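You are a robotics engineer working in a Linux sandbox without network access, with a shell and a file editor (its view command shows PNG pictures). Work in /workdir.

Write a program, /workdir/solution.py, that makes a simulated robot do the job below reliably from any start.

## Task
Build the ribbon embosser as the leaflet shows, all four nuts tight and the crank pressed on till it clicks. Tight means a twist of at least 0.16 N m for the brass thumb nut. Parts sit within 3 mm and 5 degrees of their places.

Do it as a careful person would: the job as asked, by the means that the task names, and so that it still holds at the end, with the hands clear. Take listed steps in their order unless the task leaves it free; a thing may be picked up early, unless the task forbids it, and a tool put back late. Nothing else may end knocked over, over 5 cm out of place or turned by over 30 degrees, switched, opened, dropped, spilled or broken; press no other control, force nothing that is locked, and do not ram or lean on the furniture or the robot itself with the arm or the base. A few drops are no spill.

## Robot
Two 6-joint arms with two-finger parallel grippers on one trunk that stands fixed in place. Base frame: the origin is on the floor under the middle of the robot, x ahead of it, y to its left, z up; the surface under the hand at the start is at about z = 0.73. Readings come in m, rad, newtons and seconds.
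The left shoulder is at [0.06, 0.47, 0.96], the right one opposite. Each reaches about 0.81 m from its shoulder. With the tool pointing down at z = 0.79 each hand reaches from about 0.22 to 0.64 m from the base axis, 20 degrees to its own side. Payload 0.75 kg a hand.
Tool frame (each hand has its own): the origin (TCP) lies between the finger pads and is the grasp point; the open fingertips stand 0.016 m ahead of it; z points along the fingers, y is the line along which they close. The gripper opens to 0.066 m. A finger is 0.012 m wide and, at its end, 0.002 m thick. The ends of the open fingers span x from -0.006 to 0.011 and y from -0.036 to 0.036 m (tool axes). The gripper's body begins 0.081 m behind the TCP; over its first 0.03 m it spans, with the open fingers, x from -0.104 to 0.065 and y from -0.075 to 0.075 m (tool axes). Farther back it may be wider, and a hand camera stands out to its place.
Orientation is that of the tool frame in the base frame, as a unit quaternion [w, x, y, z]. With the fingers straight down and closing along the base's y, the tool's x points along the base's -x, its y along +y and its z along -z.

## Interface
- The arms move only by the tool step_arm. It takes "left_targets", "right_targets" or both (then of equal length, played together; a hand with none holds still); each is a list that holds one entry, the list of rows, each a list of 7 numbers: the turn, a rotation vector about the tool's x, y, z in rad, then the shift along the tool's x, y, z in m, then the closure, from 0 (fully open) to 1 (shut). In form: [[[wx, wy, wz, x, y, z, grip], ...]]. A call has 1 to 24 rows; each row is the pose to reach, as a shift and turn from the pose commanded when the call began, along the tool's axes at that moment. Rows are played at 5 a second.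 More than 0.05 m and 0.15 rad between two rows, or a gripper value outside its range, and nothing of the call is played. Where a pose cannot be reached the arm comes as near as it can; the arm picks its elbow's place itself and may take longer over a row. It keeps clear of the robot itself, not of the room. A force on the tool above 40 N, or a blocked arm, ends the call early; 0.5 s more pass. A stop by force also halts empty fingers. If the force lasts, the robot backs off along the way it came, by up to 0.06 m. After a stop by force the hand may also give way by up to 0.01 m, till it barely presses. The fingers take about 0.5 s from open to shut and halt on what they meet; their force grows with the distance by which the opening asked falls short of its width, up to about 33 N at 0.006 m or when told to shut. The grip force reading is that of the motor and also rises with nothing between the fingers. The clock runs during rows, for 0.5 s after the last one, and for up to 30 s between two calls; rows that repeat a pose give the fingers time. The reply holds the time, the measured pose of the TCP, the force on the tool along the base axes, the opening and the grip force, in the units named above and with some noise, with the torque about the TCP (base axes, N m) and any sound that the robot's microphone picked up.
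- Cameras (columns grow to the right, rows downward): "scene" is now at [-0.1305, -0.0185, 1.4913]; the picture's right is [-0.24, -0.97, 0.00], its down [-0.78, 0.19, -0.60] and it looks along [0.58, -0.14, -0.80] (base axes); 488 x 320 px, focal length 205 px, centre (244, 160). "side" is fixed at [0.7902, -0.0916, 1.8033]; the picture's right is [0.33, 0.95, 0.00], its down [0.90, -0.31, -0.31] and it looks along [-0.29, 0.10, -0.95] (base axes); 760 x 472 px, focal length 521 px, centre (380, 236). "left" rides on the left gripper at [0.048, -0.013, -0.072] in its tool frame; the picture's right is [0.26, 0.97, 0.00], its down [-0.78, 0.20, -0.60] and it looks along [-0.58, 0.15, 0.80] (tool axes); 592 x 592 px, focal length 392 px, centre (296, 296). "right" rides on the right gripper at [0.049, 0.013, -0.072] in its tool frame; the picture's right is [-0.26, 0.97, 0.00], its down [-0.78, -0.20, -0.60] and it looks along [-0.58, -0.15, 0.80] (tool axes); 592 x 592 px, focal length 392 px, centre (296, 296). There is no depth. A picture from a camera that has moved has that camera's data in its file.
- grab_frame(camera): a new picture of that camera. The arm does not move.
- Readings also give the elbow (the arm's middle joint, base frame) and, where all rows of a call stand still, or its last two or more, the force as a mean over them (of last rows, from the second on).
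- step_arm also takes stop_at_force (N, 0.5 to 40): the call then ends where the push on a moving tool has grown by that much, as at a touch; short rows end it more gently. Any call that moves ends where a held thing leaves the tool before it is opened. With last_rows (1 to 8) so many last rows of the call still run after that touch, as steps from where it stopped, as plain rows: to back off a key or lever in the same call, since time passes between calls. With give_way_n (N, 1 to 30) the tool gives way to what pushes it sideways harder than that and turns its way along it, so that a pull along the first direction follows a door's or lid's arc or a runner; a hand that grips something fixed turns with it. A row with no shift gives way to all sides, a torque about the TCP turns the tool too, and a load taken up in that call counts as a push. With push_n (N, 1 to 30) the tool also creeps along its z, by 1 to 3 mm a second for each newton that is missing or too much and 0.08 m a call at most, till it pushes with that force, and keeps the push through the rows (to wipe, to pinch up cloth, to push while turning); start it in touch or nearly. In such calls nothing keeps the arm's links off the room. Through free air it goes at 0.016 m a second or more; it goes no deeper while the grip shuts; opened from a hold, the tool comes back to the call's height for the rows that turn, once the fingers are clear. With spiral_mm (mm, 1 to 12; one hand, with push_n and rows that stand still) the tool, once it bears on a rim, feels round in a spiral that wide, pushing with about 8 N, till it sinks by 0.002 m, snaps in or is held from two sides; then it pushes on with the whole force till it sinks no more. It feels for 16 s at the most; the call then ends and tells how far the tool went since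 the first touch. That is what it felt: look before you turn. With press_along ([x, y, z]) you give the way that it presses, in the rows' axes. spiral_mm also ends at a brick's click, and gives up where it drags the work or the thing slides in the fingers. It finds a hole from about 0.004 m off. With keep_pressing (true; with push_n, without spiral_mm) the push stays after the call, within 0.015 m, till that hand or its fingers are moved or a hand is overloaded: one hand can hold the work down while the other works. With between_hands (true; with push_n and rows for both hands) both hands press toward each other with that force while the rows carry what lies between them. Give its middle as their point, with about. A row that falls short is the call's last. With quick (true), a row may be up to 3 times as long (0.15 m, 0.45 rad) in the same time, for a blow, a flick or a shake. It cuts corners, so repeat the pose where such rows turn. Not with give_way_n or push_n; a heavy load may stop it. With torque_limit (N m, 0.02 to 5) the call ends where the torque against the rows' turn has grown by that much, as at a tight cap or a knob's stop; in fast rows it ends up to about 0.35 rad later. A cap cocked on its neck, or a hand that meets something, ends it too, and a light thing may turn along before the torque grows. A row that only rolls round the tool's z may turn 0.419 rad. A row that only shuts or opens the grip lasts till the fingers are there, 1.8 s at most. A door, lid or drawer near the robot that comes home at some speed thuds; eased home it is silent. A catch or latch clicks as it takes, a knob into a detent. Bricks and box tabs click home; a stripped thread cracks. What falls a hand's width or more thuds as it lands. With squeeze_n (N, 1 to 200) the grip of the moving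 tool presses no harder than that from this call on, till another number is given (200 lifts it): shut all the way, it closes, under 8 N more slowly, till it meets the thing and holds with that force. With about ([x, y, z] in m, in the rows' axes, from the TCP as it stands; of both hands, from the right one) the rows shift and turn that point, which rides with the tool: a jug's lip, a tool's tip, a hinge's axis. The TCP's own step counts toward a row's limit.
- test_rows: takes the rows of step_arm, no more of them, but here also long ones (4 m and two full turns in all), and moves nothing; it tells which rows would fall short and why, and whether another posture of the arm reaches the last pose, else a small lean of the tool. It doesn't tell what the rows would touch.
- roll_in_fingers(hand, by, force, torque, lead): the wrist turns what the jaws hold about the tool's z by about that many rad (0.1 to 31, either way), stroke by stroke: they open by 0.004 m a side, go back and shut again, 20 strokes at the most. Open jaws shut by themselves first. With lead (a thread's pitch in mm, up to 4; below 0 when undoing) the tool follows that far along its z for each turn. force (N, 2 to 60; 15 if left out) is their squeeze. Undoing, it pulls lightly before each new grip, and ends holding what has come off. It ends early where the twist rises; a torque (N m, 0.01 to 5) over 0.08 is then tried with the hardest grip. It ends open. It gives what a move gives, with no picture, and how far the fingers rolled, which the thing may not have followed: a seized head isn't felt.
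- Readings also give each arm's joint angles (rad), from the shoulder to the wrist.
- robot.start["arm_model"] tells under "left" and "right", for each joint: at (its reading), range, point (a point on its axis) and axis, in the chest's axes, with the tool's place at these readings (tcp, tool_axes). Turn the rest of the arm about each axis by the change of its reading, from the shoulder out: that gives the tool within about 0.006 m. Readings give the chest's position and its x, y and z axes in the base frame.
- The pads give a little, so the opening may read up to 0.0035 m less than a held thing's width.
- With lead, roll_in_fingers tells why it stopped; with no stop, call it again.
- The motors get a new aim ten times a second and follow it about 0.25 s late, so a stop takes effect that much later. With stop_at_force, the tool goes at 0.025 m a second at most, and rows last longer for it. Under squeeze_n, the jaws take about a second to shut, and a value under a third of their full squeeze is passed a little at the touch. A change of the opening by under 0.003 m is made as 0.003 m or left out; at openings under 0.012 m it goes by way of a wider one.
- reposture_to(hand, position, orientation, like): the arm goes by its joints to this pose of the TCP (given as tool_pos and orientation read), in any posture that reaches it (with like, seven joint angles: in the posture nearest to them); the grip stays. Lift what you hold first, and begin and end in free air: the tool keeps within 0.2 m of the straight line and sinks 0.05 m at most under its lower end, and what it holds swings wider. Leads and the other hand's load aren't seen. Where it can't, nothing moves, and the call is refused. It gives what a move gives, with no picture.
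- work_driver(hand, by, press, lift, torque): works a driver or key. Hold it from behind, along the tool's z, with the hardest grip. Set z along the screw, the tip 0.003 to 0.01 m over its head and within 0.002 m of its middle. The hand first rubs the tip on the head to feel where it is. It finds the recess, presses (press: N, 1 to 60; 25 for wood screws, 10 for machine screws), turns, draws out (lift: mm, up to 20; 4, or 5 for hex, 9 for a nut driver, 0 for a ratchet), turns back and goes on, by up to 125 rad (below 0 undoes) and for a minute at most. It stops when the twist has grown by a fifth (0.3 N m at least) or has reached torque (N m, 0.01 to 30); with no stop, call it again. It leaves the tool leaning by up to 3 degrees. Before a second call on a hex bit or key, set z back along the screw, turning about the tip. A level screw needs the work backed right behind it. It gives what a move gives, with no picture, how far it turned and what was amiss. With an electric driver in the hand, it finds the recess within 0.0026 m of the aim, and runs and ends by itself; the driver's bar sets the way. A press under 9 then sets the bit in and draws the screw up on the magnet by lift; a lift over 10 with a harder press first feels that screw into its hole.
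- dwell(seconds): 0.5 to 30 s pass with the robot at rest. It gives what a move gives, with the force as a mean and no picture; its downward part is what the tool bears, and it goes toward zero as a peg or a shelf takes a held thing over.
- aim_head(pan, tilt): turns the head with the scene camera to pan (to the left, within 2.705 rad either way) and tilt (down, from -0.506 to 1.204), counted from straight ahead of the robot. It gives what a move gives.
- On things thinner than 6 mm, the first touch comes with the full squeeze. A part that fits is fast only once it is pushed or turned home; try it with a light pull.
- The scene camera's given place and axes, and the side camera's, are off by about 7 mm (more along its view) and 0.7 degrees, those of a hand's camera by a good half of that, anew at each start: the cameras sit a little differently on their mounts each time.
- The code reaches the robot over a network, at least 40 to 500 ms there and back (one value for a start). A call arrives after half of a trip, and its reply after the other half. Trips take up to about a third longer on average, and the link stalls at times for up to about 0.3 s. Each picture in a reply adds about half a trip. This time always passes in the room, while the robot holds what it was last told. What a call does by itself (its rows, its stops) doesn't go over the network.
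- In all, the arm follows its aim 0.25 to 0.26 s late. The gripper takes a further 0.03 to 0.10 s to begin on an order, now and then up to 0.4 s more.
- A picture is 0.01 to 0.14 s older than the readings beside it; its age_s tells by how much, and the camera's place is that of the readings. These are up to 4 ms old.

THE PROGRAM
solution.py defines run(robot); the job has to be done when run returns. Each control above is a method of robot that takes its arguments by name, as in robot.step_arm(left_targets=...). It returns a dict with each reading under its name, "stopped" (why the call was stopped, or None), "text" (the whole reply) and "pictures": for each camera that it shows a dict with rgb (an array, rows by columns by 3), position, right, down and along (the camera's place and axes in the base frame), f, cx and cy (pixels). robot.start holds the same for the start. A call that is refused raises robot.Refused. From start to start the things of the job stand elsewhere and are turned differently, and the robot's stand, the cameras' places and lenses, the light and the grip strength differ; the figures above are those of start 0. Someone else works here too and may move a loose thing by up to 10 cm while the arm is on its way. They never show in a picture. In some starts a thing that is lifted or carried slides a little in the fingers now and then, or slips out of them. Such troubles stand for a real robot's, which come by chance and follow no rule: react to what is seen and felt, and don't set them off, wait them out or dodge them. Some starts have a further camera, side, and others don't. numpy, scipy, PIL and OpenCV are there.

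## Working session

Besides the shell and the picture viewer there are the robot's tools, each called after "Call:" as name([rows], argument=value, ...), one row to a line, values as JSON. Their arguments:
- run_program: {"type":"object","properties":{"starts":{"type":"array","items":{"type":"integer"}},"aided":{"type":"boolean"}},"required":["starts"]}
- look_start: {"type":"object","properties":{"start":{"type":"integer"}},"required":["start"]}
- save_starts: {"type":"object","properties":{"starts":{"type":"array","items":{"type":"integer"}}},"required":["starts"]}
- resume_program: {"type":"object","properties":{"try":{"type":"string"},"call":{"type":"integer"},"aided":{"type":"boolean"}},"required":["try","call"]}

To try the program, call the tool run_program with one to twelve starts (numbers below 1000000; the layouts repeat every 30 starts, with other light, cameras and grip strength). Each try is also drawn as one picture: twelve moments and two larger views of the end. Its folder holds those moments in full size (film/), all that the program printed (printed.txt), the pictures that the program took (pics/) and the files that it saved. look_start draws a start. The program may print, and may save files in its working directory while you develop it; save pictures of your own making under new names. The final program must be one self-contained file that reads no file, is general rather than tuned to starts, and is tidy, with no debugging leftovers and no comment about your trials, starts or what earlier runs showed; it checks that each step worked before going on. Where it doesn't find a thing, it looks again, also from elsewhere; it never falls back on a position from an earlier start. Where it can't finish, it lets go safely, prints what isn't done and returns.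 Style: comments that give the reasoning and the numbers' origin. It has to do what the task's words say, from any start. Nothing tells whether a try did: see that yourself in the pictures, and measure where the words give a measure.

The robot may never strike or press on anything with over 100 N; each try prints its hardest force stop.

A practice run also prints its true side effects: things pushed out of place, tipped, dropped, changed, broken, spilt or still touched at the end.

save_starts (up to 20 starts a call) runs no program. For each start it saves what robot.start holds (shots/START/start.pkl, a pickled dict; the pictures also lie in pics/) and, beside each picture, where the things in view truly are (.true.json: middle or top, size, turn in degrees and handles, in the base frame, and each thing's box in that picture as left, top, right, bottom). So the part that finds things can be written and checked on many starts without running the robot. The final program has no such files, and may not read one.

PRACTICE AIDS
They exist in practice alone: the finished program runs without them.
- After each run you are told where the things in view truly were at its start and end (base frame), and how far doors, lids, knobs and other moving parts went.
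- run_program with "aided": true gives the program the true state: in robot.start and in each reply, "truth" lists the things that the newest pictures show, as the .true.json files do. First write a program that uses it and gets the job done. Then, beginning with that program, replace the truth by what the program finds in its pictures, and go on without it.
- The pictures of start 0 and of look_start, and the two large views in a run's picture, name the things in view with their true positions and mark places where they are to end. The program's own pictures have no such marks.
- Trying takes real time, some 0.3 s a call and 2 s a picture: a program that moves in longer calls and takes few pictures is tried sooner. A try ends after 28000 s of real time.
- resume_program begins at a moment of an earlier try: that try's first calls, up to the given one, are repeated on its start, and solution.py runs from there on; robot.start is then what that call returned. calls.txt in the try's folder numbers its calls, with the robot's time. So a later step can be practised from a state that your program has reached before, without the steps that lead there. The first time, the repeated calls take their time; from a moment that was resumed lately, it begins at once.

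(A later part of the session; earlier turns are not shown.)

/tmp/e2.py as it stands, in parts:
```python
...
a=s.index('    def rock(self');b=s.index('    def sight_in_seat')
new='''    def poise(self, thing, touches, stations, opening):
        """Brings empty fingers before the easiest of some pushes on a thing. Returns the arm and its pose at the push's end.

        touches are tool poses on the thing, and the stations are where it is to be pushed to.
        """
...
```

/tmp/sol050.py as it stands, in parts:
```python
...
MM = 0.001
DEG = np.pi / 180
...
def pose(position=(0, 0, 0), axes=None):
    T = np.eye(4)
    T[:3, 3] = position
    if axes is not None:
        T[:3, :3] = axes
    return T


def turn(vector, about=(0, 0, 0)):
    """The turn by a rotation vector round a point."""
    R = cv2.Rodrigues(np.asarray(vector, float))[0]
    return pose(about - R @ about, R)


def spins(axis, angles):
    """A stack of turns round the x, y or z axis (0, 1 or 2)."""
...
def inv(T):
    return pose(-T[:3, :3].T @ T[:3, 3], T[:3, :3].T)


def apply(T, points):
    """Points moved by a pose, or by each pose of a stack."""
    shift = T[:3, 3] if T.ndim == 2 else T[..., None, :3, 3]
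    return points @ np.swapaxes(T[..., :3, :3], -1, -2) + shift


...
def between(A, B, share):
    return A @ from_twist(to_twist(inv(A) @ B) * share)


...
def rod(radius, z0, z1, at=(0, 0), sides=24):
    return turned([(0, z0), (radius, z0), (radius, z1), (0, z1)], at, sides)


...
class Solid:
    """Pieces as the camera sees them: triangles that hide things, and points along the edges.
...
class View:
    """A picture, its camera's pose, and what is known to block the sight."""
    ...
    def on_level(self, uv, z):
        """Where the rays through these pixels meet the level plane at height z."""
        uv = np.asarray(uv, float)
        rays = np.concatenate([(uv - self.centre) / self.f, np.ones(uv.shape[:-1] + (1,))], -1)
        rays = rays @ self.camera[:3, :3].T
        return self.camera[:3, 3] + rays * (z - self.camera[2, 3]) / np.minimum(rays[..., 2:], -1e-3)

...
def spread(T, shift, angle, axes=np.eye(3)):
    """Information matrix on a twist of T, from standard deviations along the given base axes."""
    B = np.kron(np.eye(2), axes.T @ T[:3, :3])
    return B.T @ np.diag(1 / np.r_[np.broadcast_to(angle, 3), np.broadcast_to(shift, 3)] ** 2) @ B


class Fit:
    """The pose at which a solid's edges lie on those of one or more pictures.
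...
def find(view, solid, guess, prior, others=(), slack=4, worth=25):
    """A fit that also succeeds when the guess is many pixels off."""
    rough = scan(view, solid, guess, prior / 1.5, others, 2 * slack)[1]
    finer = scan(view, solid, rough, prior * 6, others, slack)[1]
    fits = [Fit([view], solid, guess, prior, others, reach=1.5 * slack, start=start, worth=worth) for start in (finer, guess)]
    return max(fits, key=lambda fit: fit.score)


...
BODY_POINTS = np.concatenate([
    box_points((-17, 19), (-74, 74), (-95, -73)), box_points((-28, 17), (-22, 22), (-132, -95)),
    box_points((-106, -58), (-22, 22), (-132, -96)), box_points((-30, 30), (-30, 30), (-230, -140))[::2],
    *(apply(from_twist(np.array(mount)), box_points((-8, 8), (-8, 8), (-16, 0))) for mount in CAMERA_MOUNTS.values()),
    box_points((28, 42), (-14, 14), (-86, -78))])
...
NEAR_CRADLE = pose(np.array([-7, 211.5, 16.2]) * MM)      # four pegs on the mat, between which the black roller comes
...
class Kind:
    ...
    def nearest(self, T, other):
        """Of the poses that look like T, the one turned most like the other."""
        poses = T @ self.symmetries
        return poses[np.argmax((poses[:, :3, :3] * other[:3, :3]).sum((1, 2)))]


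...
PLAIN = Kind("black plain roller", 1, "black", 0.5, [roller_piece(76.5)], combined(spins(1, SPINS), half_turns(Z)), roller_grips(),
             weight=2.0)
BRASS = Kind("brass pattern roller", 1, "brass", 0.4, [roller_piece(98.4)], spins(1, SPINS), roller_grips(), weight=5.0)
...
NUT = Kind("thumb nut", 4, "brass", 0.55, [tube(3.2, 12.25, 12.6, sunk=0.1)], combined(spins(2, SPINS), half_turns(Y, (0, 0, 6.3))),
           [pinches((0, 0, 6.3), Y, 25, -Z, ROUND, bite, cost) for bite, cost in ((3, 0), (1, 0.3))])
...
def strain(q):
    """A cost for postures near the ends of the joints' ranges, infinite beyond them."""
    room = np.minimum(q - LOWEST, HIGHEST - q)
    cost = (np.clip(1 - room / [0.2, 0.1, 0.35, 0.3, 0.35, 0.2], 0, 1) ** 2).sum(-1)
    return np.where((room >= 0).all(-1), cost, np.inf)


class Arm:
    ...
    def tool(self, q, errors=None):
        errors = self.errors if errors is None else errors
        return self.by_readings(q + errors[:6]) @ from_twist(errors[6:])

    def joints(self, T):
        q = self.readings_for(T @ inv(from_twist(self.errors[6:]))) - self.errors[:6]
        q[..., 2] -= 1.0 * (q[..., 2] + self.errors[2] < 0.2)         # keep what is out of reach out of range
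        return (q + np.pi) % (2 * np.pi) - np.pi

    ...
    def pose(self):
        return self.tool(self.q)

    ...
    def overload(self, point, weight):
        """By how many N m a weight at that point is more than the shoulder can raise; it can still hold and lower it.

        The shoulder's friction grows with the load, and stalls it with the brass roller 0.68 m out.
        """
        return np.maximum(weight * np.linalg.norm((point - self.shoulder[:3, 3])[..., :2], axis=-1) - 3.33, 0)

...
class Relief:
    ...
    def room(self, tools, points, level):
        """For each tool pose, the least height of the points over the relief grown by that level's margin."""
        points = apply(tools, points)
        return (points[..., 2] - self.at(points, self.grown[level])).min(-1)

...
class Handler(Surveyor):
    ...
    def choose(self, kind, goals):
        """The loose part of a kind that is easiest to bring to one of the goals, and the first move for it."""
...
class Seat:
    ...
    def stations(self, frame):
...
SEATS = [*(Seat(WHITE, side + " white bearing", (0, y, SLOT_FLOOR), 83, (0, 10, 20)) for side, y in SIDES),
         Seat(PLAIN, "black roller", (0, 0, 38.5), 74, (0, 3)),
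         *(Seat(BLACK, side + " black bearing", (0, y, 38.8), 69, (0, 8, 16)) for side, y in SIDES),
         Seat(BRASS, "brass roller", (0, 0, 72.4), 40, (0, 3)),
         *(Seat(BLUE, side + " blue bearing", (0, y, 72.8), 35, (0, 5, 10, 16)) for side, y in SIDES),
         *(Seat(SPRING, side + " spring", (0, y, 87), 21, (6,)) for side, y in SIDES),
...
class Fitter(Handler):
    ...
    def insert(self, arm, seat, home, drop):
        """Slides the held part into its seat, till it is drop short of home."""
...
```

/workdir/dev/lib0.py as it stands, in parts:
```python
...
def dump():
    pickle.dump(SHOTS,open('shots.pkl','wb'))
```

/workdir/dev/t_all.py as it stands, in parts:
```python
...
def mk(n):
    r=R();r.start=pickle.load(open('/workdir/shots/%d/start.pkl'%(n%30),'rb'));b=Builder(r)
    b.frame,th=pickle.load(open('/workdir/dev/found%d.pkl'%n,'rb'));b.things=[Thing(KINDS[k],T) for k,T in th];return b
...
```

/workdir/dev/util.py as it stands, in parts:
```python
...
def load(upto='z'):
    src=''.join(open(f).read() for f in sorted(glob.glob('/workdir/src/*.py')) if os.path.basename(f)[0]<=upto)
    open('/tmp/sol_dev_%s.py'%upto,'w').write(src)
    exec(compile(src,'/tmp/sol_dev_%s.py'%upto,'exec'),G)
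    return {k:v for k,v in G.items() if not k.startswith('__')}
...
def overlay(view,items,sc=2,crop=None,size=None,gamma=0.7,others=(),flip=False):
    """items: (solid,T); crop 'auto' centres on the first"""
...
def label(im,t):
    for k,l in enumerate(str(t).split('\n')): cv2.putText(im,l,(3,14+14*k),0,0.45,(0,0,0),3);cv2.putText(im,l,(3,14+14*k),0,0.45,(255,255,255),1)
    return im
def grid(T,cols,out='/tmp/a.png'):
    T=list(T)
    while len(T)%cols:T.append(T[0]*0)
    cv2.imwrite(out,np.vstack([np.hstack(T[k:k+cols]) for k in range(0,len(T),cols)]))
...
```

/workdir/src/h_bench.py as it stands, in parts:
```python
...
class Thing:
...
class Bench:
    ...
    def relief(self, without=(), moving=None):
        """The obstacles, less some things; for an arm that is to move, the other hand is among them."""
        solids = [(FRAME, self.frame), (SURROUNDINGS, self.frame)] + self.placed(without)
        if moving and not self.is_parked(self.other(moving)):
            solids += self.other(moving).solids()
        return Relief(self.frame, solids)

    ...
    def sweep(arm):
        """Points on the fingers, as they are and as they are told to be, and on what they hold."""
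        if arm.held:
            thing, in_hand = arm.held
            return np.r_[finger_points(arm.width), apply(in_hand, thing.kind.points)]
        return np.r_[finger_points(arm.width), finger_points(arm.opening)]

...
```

View /tmp/a.png

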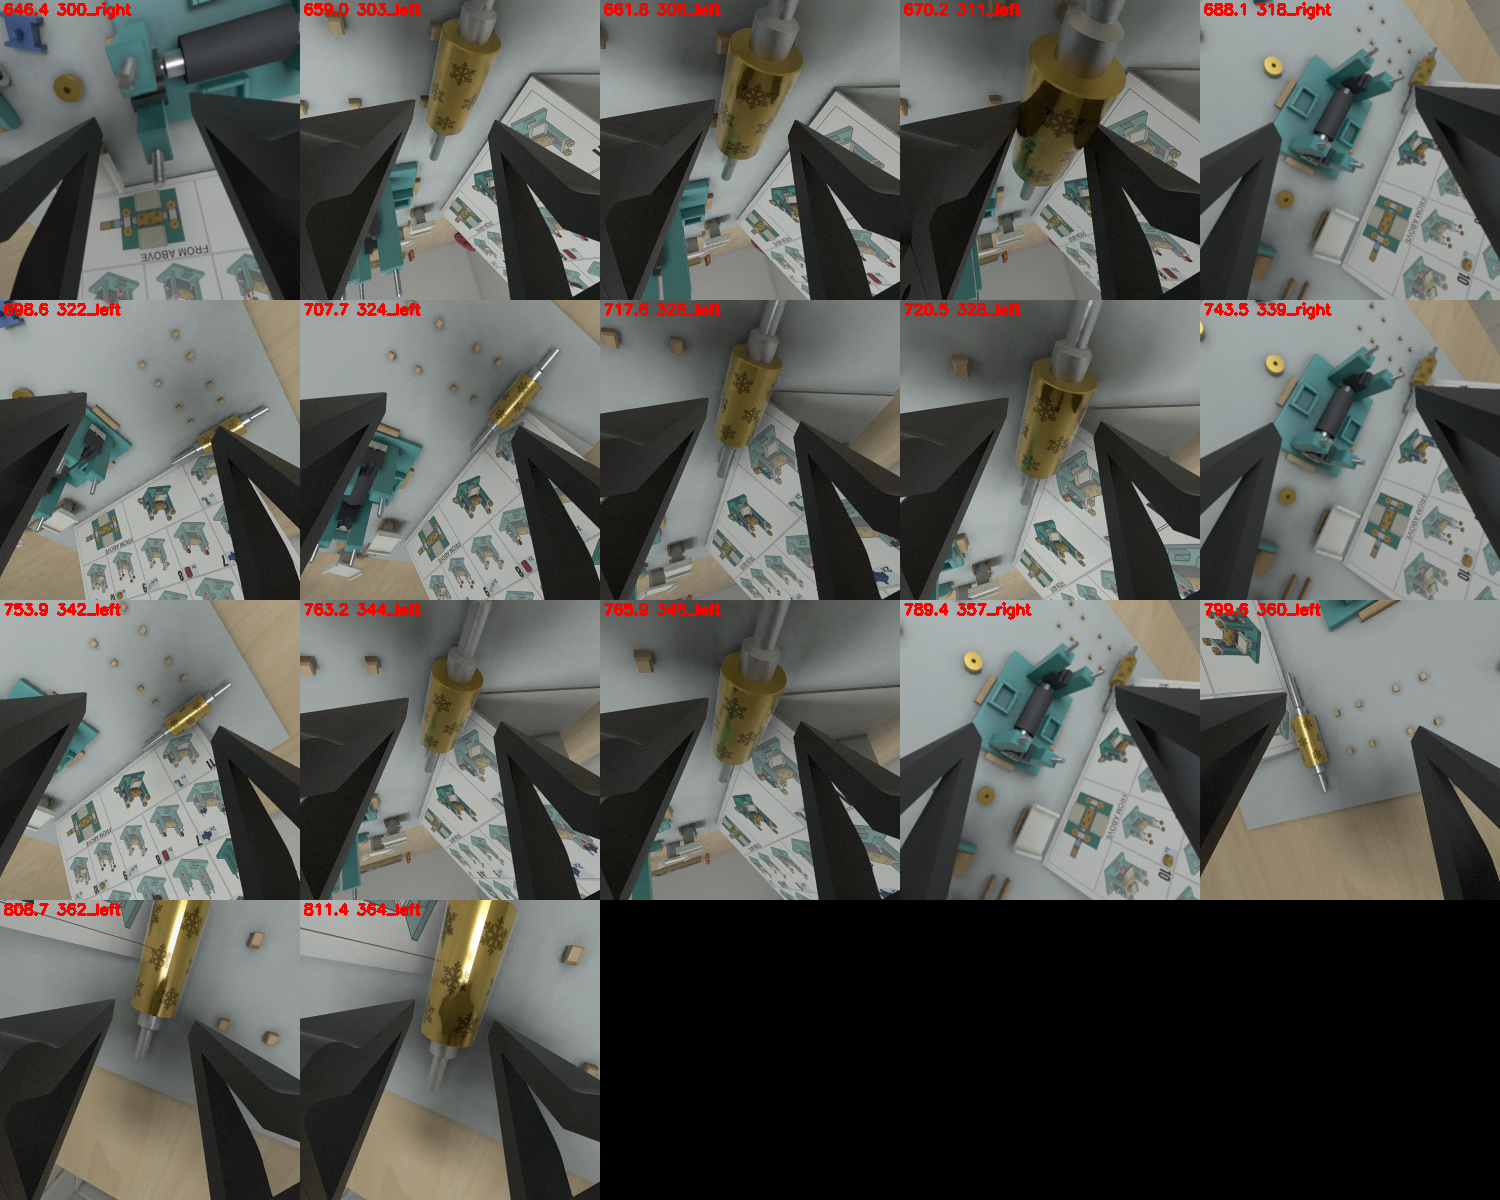

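```bash
cd /workdir; cat dev/util.py | head -50; sed -n 1,40p dev/t_all.py; grep -n "^class Fit" -A12 src/c_view.py; grep -n "^def find" -A16 src/c_view.py; grep -n "^def rod" -A4 src/b_solid.py; grep -n "^def turned" -A8 src/b_solid.py; nproc
```

```text
import glob,pickle,sys,os,json,time
G={}
def load(upto='z'):
    src=''.join(open(f).read() for f in sorted(glob.glob('/workdir/src/*.py')) if os.path.basename(f)[0]<=upto)
    open('/tmp/sol_dev_%s.py'%upto,'w').write(src)
    exec(compile(src,'/tmp/sol_dev_%s.py'%upto,'exec'),G)
    return {k:v for k,v in G.items() if not k.startswith('__')}
import numpy as np, cv2
np.set_printoptions(precision=2,suppress=True,linewidth=170)
def overlay(view,items,sc=2,crop=None,size=None,gamma=0.7,others=(),flip=False):
    """items: (solid,T); crop 'auto' centres on the first"""
    im=(255*(view.rgb[...,::-1]/255.)**gamma).astype(np.uint8)
    x0=y0=0
    if crop is not None:
        if isinstance(crop,str):
            uv=view.pixel(G['apply'](items[0][1],items[0][0].corners));c=(uv.min(0)+uv.max(0))/2;h=int(min(300,max(uv.max(0)-uv.min(0))*0.65+6))
            c=np.clip(c,0,591);crop=(int(c[0])-h,int(c[1])-h,int(c[0])+h,int(c[1])+h)
        x0,y0,x1,y1=crop
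        im=cv2.copyMakeBorder(im,400,400,400,400,cv2.BORDER_CONSTANT)[y0+400:y1+400,x0+400:x1+400]
    if size: sc=size/im.shape[0]
    im=cv2.resize(im,(size,size) if size else None,fx=sc,fy=sc,interpolation=cv2.INTER_CUBIC)
    cols=[(0,255,255),(255,0,255),(0,255,0),(255,255,0),(0,0,255)]
    for k,(s,T) in enumerate(items):
        p,_=view.edges(s,T,others,pitch=max(1.5,6/sc))
        if len(p):
            for u in view.pixel(G['apply'](T,p)):
                cv2.circle(im,(int(((u[0]-x0+.5)*sc-.5)*8),int(((u[1]-y0+.5)*sc-.5)*8)),6,cols[k%5],-1,cv2.LINE_AA,3)
    return np.ascontiguousarray(im[::-1,::-1]) if flip else im
def label(im,t):
    for k,l in enumerate(str(t).split('\n')): cv2.putText(im,l,(3,14+14*k),0,0.45,(0,0,0),3);cv2.putText(im,l,(3,14+14*k),0,0.45,(255,255,255),1)
    return im
def grid(T,cols,out='/tmp/a.png'):
    T=list(T)
    while len(T)%cols:T.append(T[0]*0)
    cv2.imwrite(out,np.vstack([np.hstack(T[k:k+cols]) for k in range(0,len(T),cols)]))
def shots(run): return pickle.load(open(glob.glob('/workdir/runs/%s*/shots.pkl'%run)[0],'rb'))
def loadview(run,call):
    """View + state dumped by hooks at that call"""
    import glob
    from PIL import Image
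    d=glob.glob('/workdir/runs/%s*'%run)[0] if not run.startswith('/') else run
    v=pickle.load(open('%s/view%04d.pkl'%(d,call),'rb'))
    if 'pic' in v: pic=dict(v['pic'],rgb=cv2.imdecode(v['pic']['rgb'],1))
    else:
        best=None
        for f in glob.glob('%s/pics/*_%s.json'%(d,v['side'])):
            if 'true' in f: continue
            k=int(os.path.basename(f).split('_')[0])
            if True:
                j=json.load(open(f));e=np.linalg.norm(np.array(j['position'])-v['given'][:3,3])+1e-6*abs(k-call)
# offline planning of all seats from surveyed poses
import sys;sys.path.insert(0,'/workdir/dev')
from util import *
globals().update(load('z'))
class R: pass
def mk(n):
    r=R();r.start=pickle.load(open('/workdir/shots/%d/start.pkl'%(n%30),'rb'));b=Builder(r)
    b.frame,th=pickle.load(open('/workdir/dev/found%d.pkl'%n,'rb'));b.things=[Thing(KINDS[k],T) for k,T in th];return b
if __name__=='__main__':
  for n in map(int,sys.argv[1:]):
    b=mk(n);out=[];t0=time.time()
    for seat in SEATS:
        goals=seat.stations(b.frame);s=seat.kind.name[:3]+':'
        for hop in range(5):
            try: t,a,g,sy,st=b.choose(seat.kind,goals)
            except Trouble: s+='FAIL';t=b.loose(seat.kind)[0] if b.loose(seat.kind) else None;break
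            tool=t.pose@t.kind.grips[g,sy];s+='%s%d'%(a.side[0].upper(),np.arccos(min(1,-tool[2,2]))/DEG)
            if st in goals: s+='g%d'%goals.index(st) if goals.index(st) else '';break
            a.held=t,inv(t.kind.grips[g,sy]);a.width=t.kind.widths[g];t.pose=destination(a,b.relief(),[st],a.width)[1];a.held=None;s+='>'
        if t: t.seat=seat.pose
        if seat.kind is NUT and t:
            a,tools=best_stroke(b.arms,b.relief([t]),b.frame@seat.pose);s+='[%s%.0f/%d]'%(a.side[0],np.arccos(-tools[0][2,2])/DEG,5*len(tools)-5)
        out.append(s)
    print(n,(b.frame[:2,3]*1e3).round(),'%.0fs'%(time.time()-t0),' '.join(out),flush=True)
146:class Fit:
147-    """The pose at which a solid's edges lie on those of one or more pictures.
148-
149-    It is drawn to the guess by the prior. The pictures' edges attract from reach pixels away at
150-    first, and from ever nearer. score is the share of the outline that ends up on an edge, and
151-    weakest is that share for the direction that does worst.
152-    Neighbouring points share their errors, so all together count as no more than worth points
153-    that are each a pixel unsure.
154-    """
155-
156-    def __init__(self, views, solid, guess, prior, others=(), reach=8.0, start=None, pitch=3.0, worth=25):
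157-        T = guess if start is None else start
158-        self.score, self.weakest, self.count, self.information = 0.0, 0.0, 0, prior
211:def find(view, solid, guess, prior, others=(), slack=4, worth=25):
212-    """A fit that also succeeds when the guess is many pixels off."""
213-    rough = scan(view, solid, guess, prior / 1.5, others, 2 * slack)[1]
214-    finer = scan(view, solid, rough, prior * 6, others, slack)[1]
215-    fits = [Fit([view], solid, guess, prior, others, reach=1.5 * slack, start=start, worth=worth) for start in (finer, guess)]
216-    return max(fits, key=lambda fit: fit.score)
44:def rod(radius, z0, z1, at=(0, 0), sides=24):
45-    return turned([(0, z0), (radius, z0), (radius, z1), (0, z1)], at, sides)
46-
47-
48-def along_y(piece):
36:def turned(profile, at=(0, 0), sides=24):
37-    """A body turned round z from its (radius, z) outline, taken anticlockwise."""
38-    a = np.arange(sides) * 2 * np.pi / sides
39-    grow = 2 / (1 + np.cos(np.pi / sides))      # the polygon straddles the circle
40-    return skin([np.c_[at[0] + grow * r * np.cos(a), at[1] + grow * r * np.sin(a), np.full(sides, z)]
41-                 for r, z in profile], closed=profile[0][0] > 0)
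42-
43-
44-def rod(radius, z0, z1, at=(0, 0), sides=24):
2
```

```bash
cd /workdir; export OMP_NUM_THREADS=1; python3 - <<'E'
import json,glob
for f in glob.glob('shots/16/pics/*scene.true.json'):
    j=json.load(open(f))
    for t in (j if isinstance(j,list) else j.get('things',j)):
        if any(w in t['name'] for w in ('frame','roller','mat','leaf')): print({k:v for k,v in t.items() if k!='box'})
E
cat > dev/t_collar.py <<'E'
import sys;sys.path.insert(0,'/workdir/dev')
from util import *
globals().update(load('z'))
from PIL import Image
def views(f):
    j=json.load(open(f[:-4]+'.json'));j['rgb']=np.array(Image.open(f).convert('RGB'));v=View(j);v.camera=v.given;return v
out=[]
for f in sys.argv[2:]:
    rgb=np.array(Image.open(f).convert('RGB')).astype(np.float32);l=np.log(cv2.blur(rgb,(3,3))+4)
    m=((l[...,1]-l[...,2]>0.6)&(l[...,0]-l[...,1]<0.5)).astype(np.uint8);m=cv2.morphologyEx(m,cv2.MORPH_CLOSE,np.ones((9,9)))
    n,_,st,c=cv2.connectedComponentsWithStats(m);v=None
    for k in range(1,n):
        if not(1200<st[k,4]<12000 and .7<st[k,2]/st[k,3]<1.4 and st[k,4]>.6*st[k,2]*st[k,3]):continue
        v=v or views(f);v.free=np.ones(rgb.shape[:2],np.float32)
        d=v.f*0.026/np.sqrt(st[k,4]*4/np.pi);ray=v.on_level(c[k],0.745)-v.camera[:3,3];p=v.camera[:3,3]+ray/apply(inv(v.camera),ray+v.camera[:3,3])[2]*d
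        T=pose(p-NUT.middle);fit=find(v,NUT.solid,T,spread(T,8*MM,5*DEG));fit=find(v,NUT.solid,fit.pose,spread(fit.pose,3*MM,3*DEG))
        if fit.score<0.35:continue
        e=v.camera[:3,3]-fit.pose[:3,3];out.append((f,fit.pose,fit.score,np.linalg.norm(e),np.degrees(np.arcsin(e@fit.pose[:3,2]/np.linalg.norm(e)))))
pickle.dump(out,open(sys.argv[1],'wb'));print(len(out))
E
(time python3 dev/t_collar.py /tmp/c1.pkl $(ls runs/050_start472/pics/{6[4-9],7[0-6]}?_{left,right}.png runs/050_start45[456]/pics/0[6-9]?_{left,right}.png 2>/dev/null)) 2>&1 | tail -4 &
python3 dev/t_collar.py /tmp/c2.pkl $(ls runs/050_start4{54,55,56,63,67,70,74,76,77}/pics/[5-9]?[0-4]_{left,right}.png 2>/dev/null); wait
```

```text
{'name': 'black plain roller', 'centre': [0.501, 0.162, 0.756], 'size': [0.034, 0.034, 0.154], 'yaw': 0.0, 'tilt': 90, 'foot_top_z': [0.738, 0.774]}
{'name': 'brass pattern roller', 'centre': [0.586, 0.151, 0.756], 'size': [0.034, 0.034, 0.176], 'yaw': 0.0, 'tilt': 90, 'foot_top_z': [0.738, 0.774]}

real	0m6.560s
user	0m5.168s
sys	0m0.386s
173
```

```bash
cd /workdir; export OMP_NUM_THREADS=1; python3 dev/t_collar.py /tmp/c1.pkl $(ls runs/050_start472/pics/{6[4-9]?,7??,8??,9??}_{left,right}.png 2>/dev/null) 2>&1 | tail -3
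cat > dev/t_collar2.py <<'E'
import sys;sys.path.insert(0,'/workdir/dev')
from util import *
globals().update(load('z'))
from PIL import Image
def views(f):
    j=json.load(open(f[:-4]+'.json'));j['rgb']=np.array(Image.open(f).convert('RGB'));v=View(j);v.camera=v.given;v.free=np.ones(v.rgb.shape[:2],np.float32);return v
C=Solid([rod(6.4,10.6,12.6)])
res=[]
for f,T,s,d,el in pickle.load(open('/tmp/c1.pkl','rb'))+pickle.load(open('/tmp/c2.pkl','rb')):
    if el<35: continue
    v=views(f);fit=Fit([v],C,T,spread(T,0.6*MM,0.5*DEG),reach=3,pitch=1.5);res.append((fit.score,fit.count,f,T,s,d,el,fit.pose))
res.sort(key=lambda r:-r[0]);print(len(res))
print(np.array([r[0] for r in res]))
t=[label(overlay(views(r[2]),[(NUT.solid,r[3]),(C,r[7])][:1 if len(sys.argv)>1 else 2],crop='auto',size=185),'%.2f %d\n%s\nd%.0f e%.0f'%(r[0],r[1],r[2][14:17]+r[2][22:27],r[5]*1e3,r[6])) for r in res[:48]]
grid(t,8)
E
python3 dev/t_collar2.py
```

```text
23
162
[0.9  0.84 0.61 0.52 0.41 0.4  0.35 0.35 0.32 0.28 0.23 0.23 0.2  0.17 0.17 0.16 0.15 0.15 0.14 0.14 0.14 0.13 0.13 0.13 0.13 0.13 0.12 0.12 0.12 0.12 0.11 0.11 0.11
 0.11 0.1  0.1  0.1  0.1  0.1  0.1  0.09 0.09 0.09 0.09 0.09 0.09 0.08 0.08 0.08 0.08 0.08 0.08 0.08 0.07 0.07 0.07 0.07 0.07 0.07 0.07 0.06 0.06 0.06 0.06 0.06 0.06
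 0.06 0.06 0.06 0.06 0.05 0.05 0.05 0.05 0.05 0.05 0.05 0.05 0.05 0.04 0.04 0.04 0.04 0.04 0.04 0.04 0.04 0.04 0.04 0.04 0.03 0.03 0.03 0.03 0.03 0.03 0.03 0.03 0.03
 0.03 0.03 0.03 0.03 0.03 0.03 0.03 0.03 0.03 0.03 0.03 0.03 0.03 0.02 0.02 0.02 0.02 0.02 0.02 0.02 0.02 0.02 0.02 0.02 0.02 0.02 0.02 0.02 0.02 0.02 0.02 0.02 0.02
 0.02 0.02 0.02 0.01 0.01 0.01 0.01 0.01 0.01 0.01 0.01 0.01 0.01 0.   0.   0.   0.   0.   0.   0.   0.   0.   0.   0.   0.   0.   0.   0.   0.   0.  ]
```

View /tmp/a.png

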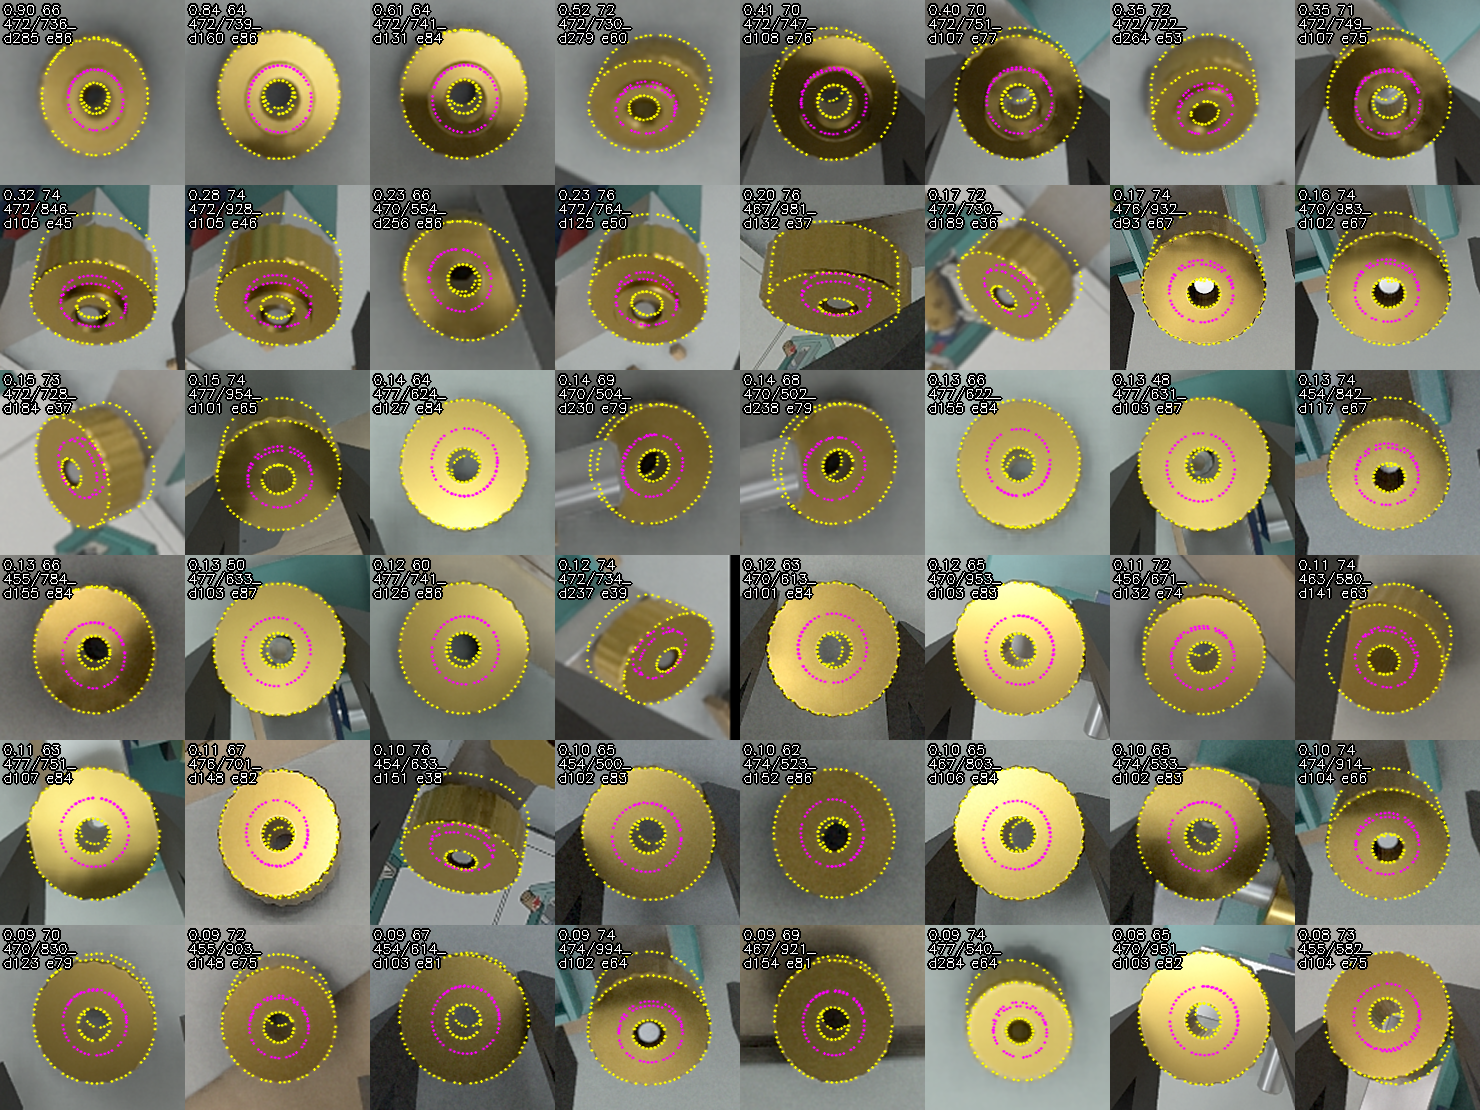

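```bash
cd /workdir; export OMP_NUM_THREADS=1; cat > dev/t_collar3.py <<'E'
import sys;sys.path.insert(0,'/workdir/dev')
from util import *
globals().update(load('z'))
from PIL import Image
def views(f):
    j=json.load(open(f[:-4]+'.json'));j['rgb']=np.array(Image.open(f).convert('RGB'));v=View(j);v.camera=v.given;v.free=np.ones(v.rgb.shape[:2],np.float32);return v
A=[(views(f),f,T,d,el) for f,T,s,d,el in pickle.load(open('/tmp/c1.pkl','rb'))+pickle.load(open('/tmp/c2.pkl','rb')) if el>44]
pos=[a for a in A if '472' in a[1] and any(k in a[1] for k in ('736_','739_','741_','747_','751_','749_','846_','928_','764_')) or ('472' in a[1] and a[3]>.25 and any(k in a[1] for k in ('730_','722_')))]
neg=[a for a in A if '472' not in a[1]]
for r,z0,z1,sh in ((6.4,10.6,12.6,.6),(6.4,12.6,14.6,.6),(6.6,12.6,14.6,.6),(6.2,12.6,14.6,.6),(6.4,12.6,14.1,.6),(6.4,12.6,14.6,1),(6.6,12,14,1)):
    C=Solid([rod(r,z0,z1)]);sc=lambda a:Fit([a[0]],C,a[2],spread(a[2],sh*MM,0.5*DEG),reach=3,pitch=1.5).score
    print(r,z0,z1,sh,np.array([sc(a) for a in pos]),np.sort([sc(a) for a in neg])[::-1][:6])
print([(int(a[3]*1e3),int(a[4])) for a in pos])
E
python3 dev/t_collar3.py &
cat > dev/t_swing.py <<'E'
import sys;sys.path.insert(0,'/workdir/dev')
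from t_all import *
import t_all
b=mk(137);print(b.frame[:3,3],[t.middle for t in b.things if t.kind in (BRASS,PLAIN)])
b=mk(206);print(b.frame[:3,3],[t.middle for t in b.things if t.kind in (BRASS,PLAIN)])
E
python3 dev/t_swing.py; sed -n '/^ *[0-9]* 72[0-9]\./p' runs/050_start466/calls.txt; wait; cat src/g_room.py
```

```text
[ 0.55 -0.    0.74] [array([0.55, 0.21, 0.76]), array([0.63, 0.21, 0.76])]
[ 0.46 -0.    0.74] [array([0.45, 0.21, 0.76]), array([0.54, 0.21, 0.75])]
280 720.1 s step_arm
281 720.5 s grab_frame
282 722.2 s step_arm
283 724.2 s step_arm
284 725.9 s step_arm
285 727.3 s step_arm
286 728.5 s step_arm
6.4 10.6 12.6 0.6 [0.35 0.52 0.9  0.02 0.84 0.61 0.41 0.05 0.35 0.02 0.4  0.23 0.32 0.28] [0.23 0.17 0.16 0.15 0.14 0.14]
6.4 12.6 14.6 0.6 [0.34 0.56 0.86 0.04 0.96 0.81 0.5  0.06 0.42 0.02 0.46 0.42 0.3  0.29] [0.24 0.17 0.16 0.15 0.15 0.15]
6.6 12.6 14.6 0.6 [0.37 0.65 0.73 0.02 0.9  0.8  0.65 0.07 0.61 0.01 0.6  0.49 0.32 0.32] [0.26 0.2  0.17 0.16 0.16 0.15]
6.2 12.6 14.6 0.6 [0.37 0.48 0.89 0.05 0.65 0.49 0.33 0.05 0.33 0.01 0.35 0.34 0.31 0.32] [0.19 0.19 0.18 0.16 0.16 0.15]
6.4 12.6 14.1 0.6 [0.35 0.58 0.88 0.01 0.93 0.75 0.41 0.06 0.39 0.01 0.43 0.32 0.26 0.32] [0.24 0.18 0.17 0.17 0.15 0.15]
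6.4 12.6 14.6 1 [0.35 0.56 0.86 0.07 0.96 0.84 0.59 0.06 0.51 0.01 0.52 0.45 0.3  0.3 ] [0.27 0.22 0.2  0.2  0.2  0.2 ]
6.6 12 14 1 [0.34 0.63 0.76 0.06 0.95 0.85 0.65 0.07 0.61 0.02 0.59 0.49 0.34 0.35] [0.28 0.23 0.21 0.2  0.19 0.19]
[(264, 53), (278, 59), (284, 86), (203, 48), (160, 86), (131, 84), (108, 76), (132, 77), (107, 75), (125, 76), (106, 76), (124, 50), (104, 45), (105, 46)]


# ---------------------------------------------------------------- obstacles and routes

class Relief:
    """The height of everything, on a millimetre grid, grown by each of several margins.

    What the calibration leaves of the arms' errors makes the table seem to slope by up to a degree,
    which over the mat is more than the fingertips' room. So the grid is kept with that slope taken out.
    """

    MARGINS = (1, 5, 12, 20)
    CORNER, SHAPE = np.array([-0.1, -0.8]), (1600, 1100)
    DECK_FRONT, DECK_TOP = 0.2, 0.835       # the robot's own deck, as the scene and side cameras show it

    def __init__(self, frame, solids):
        self.centre, self.slope, self.floor = frame[:2, 3], -frame[:2, 2], apply(frame, TABLE_TOP * MM * Z)[2]
        height = np.full(self.SHAPE, self.floor / MM, np.float32)
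        height[:, :int((self.DECK_FRONT - self.CORNER[0]) / MM)] = self.DECK_TOP / MM
        triangles = np.concatenate([np.zeros((0, 3, 3))] + [apply(T, s.triangles) for s, T in solids])
        triangles = triangles[np.cross(triangles[:, 1] - triangles[:, 0], triangles[:, 2] - triangles[:, 0])[:, 2] > 1e-9]
        tops = (triangles[..., 2] - self.rise(triangles)).max(1) / MM
        cells = ((triangles[..., :2] - self.CORNER) / MM * 8).round().astype(np.int32)
        for k in np.argsort(tops):
            cv2.fillConvexPoly(height, cells[k], float(tops[k]), shift=3)
        self.height = height
        self.grown = [cv2.dilate(height, np.ones((2 * m + 1, 2 * m + 1))) + m for m in self.MARGINS]

    def rise(self, points):
        return (points[..., 0] - self.centre[0]) * self.slope[0] + (points[..., 1] - self.centre[1]) * self.slope[1]

    def at(self, points, heights=None):
        cells = np.clip((points[..., :2] - self.CORNER) / MM + 0.5, 0, np.array(self.SHAPE[::-1]) - 1).astype(np.int32)
        heights = self.height if heights is None else heights
        return heights.take(cells[..., 1] * self.SHAPE[1] + cells[..., 0]) * MM + self.rise(points)

    def room(self, tools, points, level):
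        """For each tool pose, the least height of the points over the relief grown by that level's margin."""
        points = apply(tools, points)
        return (points[..., 2] - self.at(points, self.grown[level])).min(-1)

    def clear(self, tools, points, level):
        """Which poses keep these points clear by that level's margin, and the hand's body by the next."""
        return (self.room(tools, points, level) > 0) & (self.room(tools, BODY_POINTS, level + 1) > 0)


CRUISE = 40 * MM        # over the table: above the pegs of the mat's cradles, which the relief lacks


def route(arm, relief, goal, points):
    """Three legs that lead to the goal: out of the near things, across, and in again.

    The ways out draw back along the fingers or rise straight up, and then raise the whole arm at
    the shoulder, which is never out of reach. points are the fingers and what they hold.
    """
    def clear(path, level):
        tools = arm.tool(arm.divided(path, (4 + 5 * level) * MM, 0.03 + 0.03 * level)[1:])
        return relief.clear(tools, points, level).all() and (level < 2 or apply(tools, points)[..., 2].min() > relief.floor + CRUISE)

    def ways_out(q, needs_must=False):
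        ways = []
        for back, rise in ((0, 0), (0.03, 0), (0.07, 0), (0, 0.04), (0, 0.08), (0.02, 0.05)):
            drawn = arm.joints(pose(rise * Z) @ arm.tool(q) @ pose(-back * Z))
            if back + rise and (np.abs(drawn - q).max() > 1 or strain(drawn) == np.inf):
                continue
            for lift in (0, 0.06, 0.14, 0.25, 0.4, 0.6):
                path = [q, drawn, drawn - [0, lift, 0, 0, 0, 0]]
                if clear(path[-1:] * 2, 2):
                    if clear(path, 0):
                        ways.append((back + rise + 0.6 * lift + (0 if clear(path, 1) else 0.3), path))
                    elif needs_must:    # a hand that is already hard by something leaves the way it came
                        ways.append((10 - 10 * (rise if arm.held else back) + lift, path))
        return ways

    for (_, out), (_, into) in sorted(itertools.product(ways_out(arm.q, True), ways_out(goal)), key=lambda w: w[0][0] + w[1][0]):
        if clear([out[-1], into[-1]], 2):
            return (out[1:], 2 * SLOW), (into[-1:], FAST), (into[-2::-1], 1.5 * SLOW)
    raise Trouble("no free way for the %s arm" % arm.side)
```

```bash
cd /workdir; export OMP_NUM_THREADS=1; cat > dev/t_swing.py <<'E'
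import sys;sys.path.insert(0,'/workdir/dev')
from t_all import *
b=mk(206);b.frame=pose([.508,-.0495,.7396]);b.things=[]
seat=SEATS[5];goals=seat.stations(b.frame)
for x,y,yaw in ((.661,.138,-7),(.655,.138,-7),(.64,.138,0),(.64,.2,10),(.68,.22,30),(.63,.10,0),(.70,.24,-10)):
    t=Thing(BRASS,pose([x,y,.756])@turn(yaw*DEG*Z)@pose(-BRASS.middle));b.things=[t];print('---',x,y,yaw)
    for k in range(3):
        try: t,arm,g,sy,st=b.choose(BRASS,goals)
        except Trouble as e: print(e);break
        grip=BRASS.grips[g,sy];t.setbacks[g]+=.3;arm.q=arm.joints(t.pose@grip);arm.held=t,inv(grip);arm.width=.033;in_hand=inv(grip)
        start,path=t.pose,[];end=BRASS.nearest(b.frame@NEAR_CRADLE,start)
        for share, height in ((0, 8), *((share, 17) for share in np.linspace(0, 1, 9)), (1, 7), (1, -2.5)):
            q = arm.joints(pose(height * MM * Z) @ between(start, end, share) @ spins(1, np.arange(-50, 50, 0.1) * DEG) @ inv(in_hand))
            path.append(q[np.argmin(np.abs(q[:, 1] - arm.q[1]) + 0.02 * q[:, 2] + np.isinf(strain(q)))])
        path=np.array(path);tl=arm.tool(path)
        print(arm.side,g,'over %.2f'%arm.overload(t.middle,5),'lean %.0f'%np.degrees(np.arccos(-arm.pose[2,2])),arm.q,'\n  dq',np.abs(path[:,1]-arm.q[1]),'\n  room',b.relief().room(tl,b.sweep(arm),0)*1e3,b.relief().room(tl,BODY_POINTS,1).min()*1e3)
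        arm.held=None
E
python3 dev/t_swing.py; sed -n 31,57p src/h_bench.py
```

```text
--- 0.661 0.138 -7
no brass pattern roller is to be had
--- 0.655 0.138 -7
no brass pattern roller is to be had
--- 0.64 0.138 0
left 20 over 0.01 lean 36 [-0.5   0.99  1.09 -0.18  0.45  1.3 ] 
  dq [0. 0. 0. 0. 0. 0. 0. 0. 0. 0. 0. 0.] 
  room [ 7.54 16.42 16.13 16.1  16.15 16.03 16.05 16.05 15.95 15.98  5.96 -3.56] 52.03609364687167
left 21 over 0.01 lean 36 [-0.49  0.99  1.1  -0.19  0.45 -1.81] 
  dq [0. 0. 0. 0. 0. 0. 0. 0. 0. 0. 0. 0.] 
  room [ 7.53 16.4  16.13 16.1  16.15 16.03 16.06 16.04 15.95 15.99  5.96 -3.56] 50.87763469093509
left 28 over 0.01 lean 31 [-0.53  1.    1.04  0.19  0.57  0.95] 
  dq [0. 0. 0. 0. 0. 0. 0. 0. 0. 0. 0. 0.] 
  room [ 7.56 16.45 16.15 16.09 16.19 16.04 16.02 16.11 15.97 15.95  5.93 -3.57] 57.2686742270907
--- 0.64 0.2 10
left 19 over 0.00 lean 25 [-0.38  1.    1.01 -0.25  0.74 -1.92] 
  dq [0. 0. 0. 0. 0. 0. 0. 0. 0. 0. 0. 0.] 
  room [ 7.59 16.5  16.23 16.09 16.06 16.12 16.07 15.98 15.96 16.01  5.98 -3.55] 53.39554263139479
left 27 over 0.00 lean 31 [-0.48  0.92  1.2   0.34  0.52 -2.43] 
  dq [0. 0. 0. 0. 0. 0. 0. 0. 0. 0. 0. 0.] 
  room [ 7.5  16.35 16.13 16.09 16.18 16.06 16.   16.03 16.08 15.96  5.99 -3.47] 58.390750877091556
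left 26 over 0.00 lean 31 [-0.49  0.93  1.18  0.34  0.53  0.7 ] 
  dq [0. 0. 0. 0. 0. 0. 0. 0. 0. 0. 0. 0.] 
  room [ 7.5  16.36 16.13 16.09 16.18 16.06 16.   16.02 16.09 15.96  5.99 -3.47] 58.89176750474812
--- 0.68 0.22 30
left 20 over 0.01 lean 36 [-0.45  1.01  1.04  0.39  0.53  0.41] 
  dq [0.   0.   0.   0.   0.   0.   0.   0.   0.   0.02 0.   0.  ] 
  room [-107.19  -98.44  -46.5    -2.54   16.05   16.11   16.06   15.98   15.97   15.99    5.98   -3.54] 55.17386187765017
left 21 over 0.01 lean 36 [-0.44  1.    1.08  0.4   0.51 -2.74] 
  dq [0.   0.   0.   0.   0.   0.   0.   0.   0.   0.01 0.   0.  ] 
  room [-107.22  -98.48  -46.53   -2.56   16.05   16.11   16.06   15.98   15.97   15.99    5.98   -3.54] 54.33637419323567
left 19 over 0.01 lean 25 [-0.37  1.1   0.81 -0.03  0.8  -2.4 ] 
  dq [0. 0. 0. 0. 0. 0. 0. 0. 0. 0. 0. 0.] 
  room [-106.97  -98.09  -48.51   -1.98   16.19   16.05   16.01   16.04   16.06   15.96    5.98   -3.5 ] 42.35990918906574
--- 0.63 0.1 0
left 20 over 0.07 lean 36 [-0.57  1.03  1.   -0.08  0.49  1.16] 
  dq [0.   0.   0.   0.   0.   0.   0.   0.   0.   0.04 0.02 0.  ] 
  room [ 7.55 16.44 16.13 16.11 16.12 16.03 16.1  16.01 15.96 15.99  5.99 -3.51] 51.68544405806175
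left 21 over 0.07 lean 36 [-0.56  1.02  1.02 -0.09  0.48 -1.96] 
  dq [0.   0.   0.   0.   0.   0.   0.   0.   0.   0.04 0.02 0.  ] 
  room [ 7.55 16.43 16.13 16.11 16.12 16.03 16.11 16.   15.97 15.99  5.99 -3.51] 50.52962157593177
left 29 over 0.07 lean 31 [-0.59  1.04  0.97  0.23  0.62 -2.27] 
  dq [0.   0.   0.   0.   0.   0.   0.   0.   0.   0.01 0.   0.  ] 
  room [ 7.57 16.47 16.14 16.1  16.15 16.03 16.06 16.03 15.95 15.99  5.98 -3.54] 56.41376480882809
--- 0.7 0.24 -10
left 27 over 0.07 lean 31 [-0.3   1.08  0.88 -0.18  0.65 -1.54] 
  dq [0.   0.   0.   0.   0.   0.   0.   0.   0.   0.02 0.   0.  ] 
  room [-36.39 -27.49   7.48  16.08  16.19  16.03  16.05  16.05  15.95  15.99   5.99  -3.53] 58.800706511082154
left 28 over 0.07 lean 31 [-0.29  1.07  0.89 -0.19  0.65  1.63] 
  dq [0.   0.   0.   0.   0.   0.   0.   0.   0.   0.03 0.02 0.  ] 
  room [-36.4  -27.49   7.47  16.09  16.18  16.03  16.06  16.03  15.96  15.99   5.99  -3.51] 60.96775583636882
left 26 over 0.07 lean 31 [-0.31  1.08  0.87 -0.17  0.66  1.58] 
  dq [0. 0. 0. 0. 0. 0. 0. 0. 0. 0. 0. 0.] 
  room [-36.39 -27.49   7.5   16.08  16.19  16.04  16.04  16.07  15.95  15.99   5.97  -3.54] 59.47025032503228

    # ------------------------------------------------------------ moving about

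    def placed(self, without=()):
        """The solids of the parts that aren't in a hand, with their poses."""
        return [(t.kind.solid, t.pose if t.seat is None else self.frame @ t.seat) for t in self.things
                if t not in without and not any(arm.held and arm.held[0] is t for arm in self.arms)]

    def built(self):
        return [(t.kind.solid, self.frame @ t.seat) for t in self.things if t.seat is not None]

    def relief(self, without=(), moving=None):
        """The obstacles, less some things; for an arm that is to move, the other hand is among them."""
        solids = [(FRAME, self.frame), (SURROUNDINGS, self.frame)] + self.placed(without)
        if moving and not self.is_parked(self.other(moving)):
            solids += self.other(moving).solids()
        return Relief(self.frame, solids)

    @staticmethod
    def sweep(arm):
        """Points on the fingers, as they are and as they are told to be, and on what they hold."""
        if arm.held:
            thing, in_hand = arm.held
            return np.r_[finger_points(arm.width), apply(in_hand, thing.kind.points)]
        return np.r_[finger_points(arm.width), finger_points(arm.opening)]

    @staticmethod
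```

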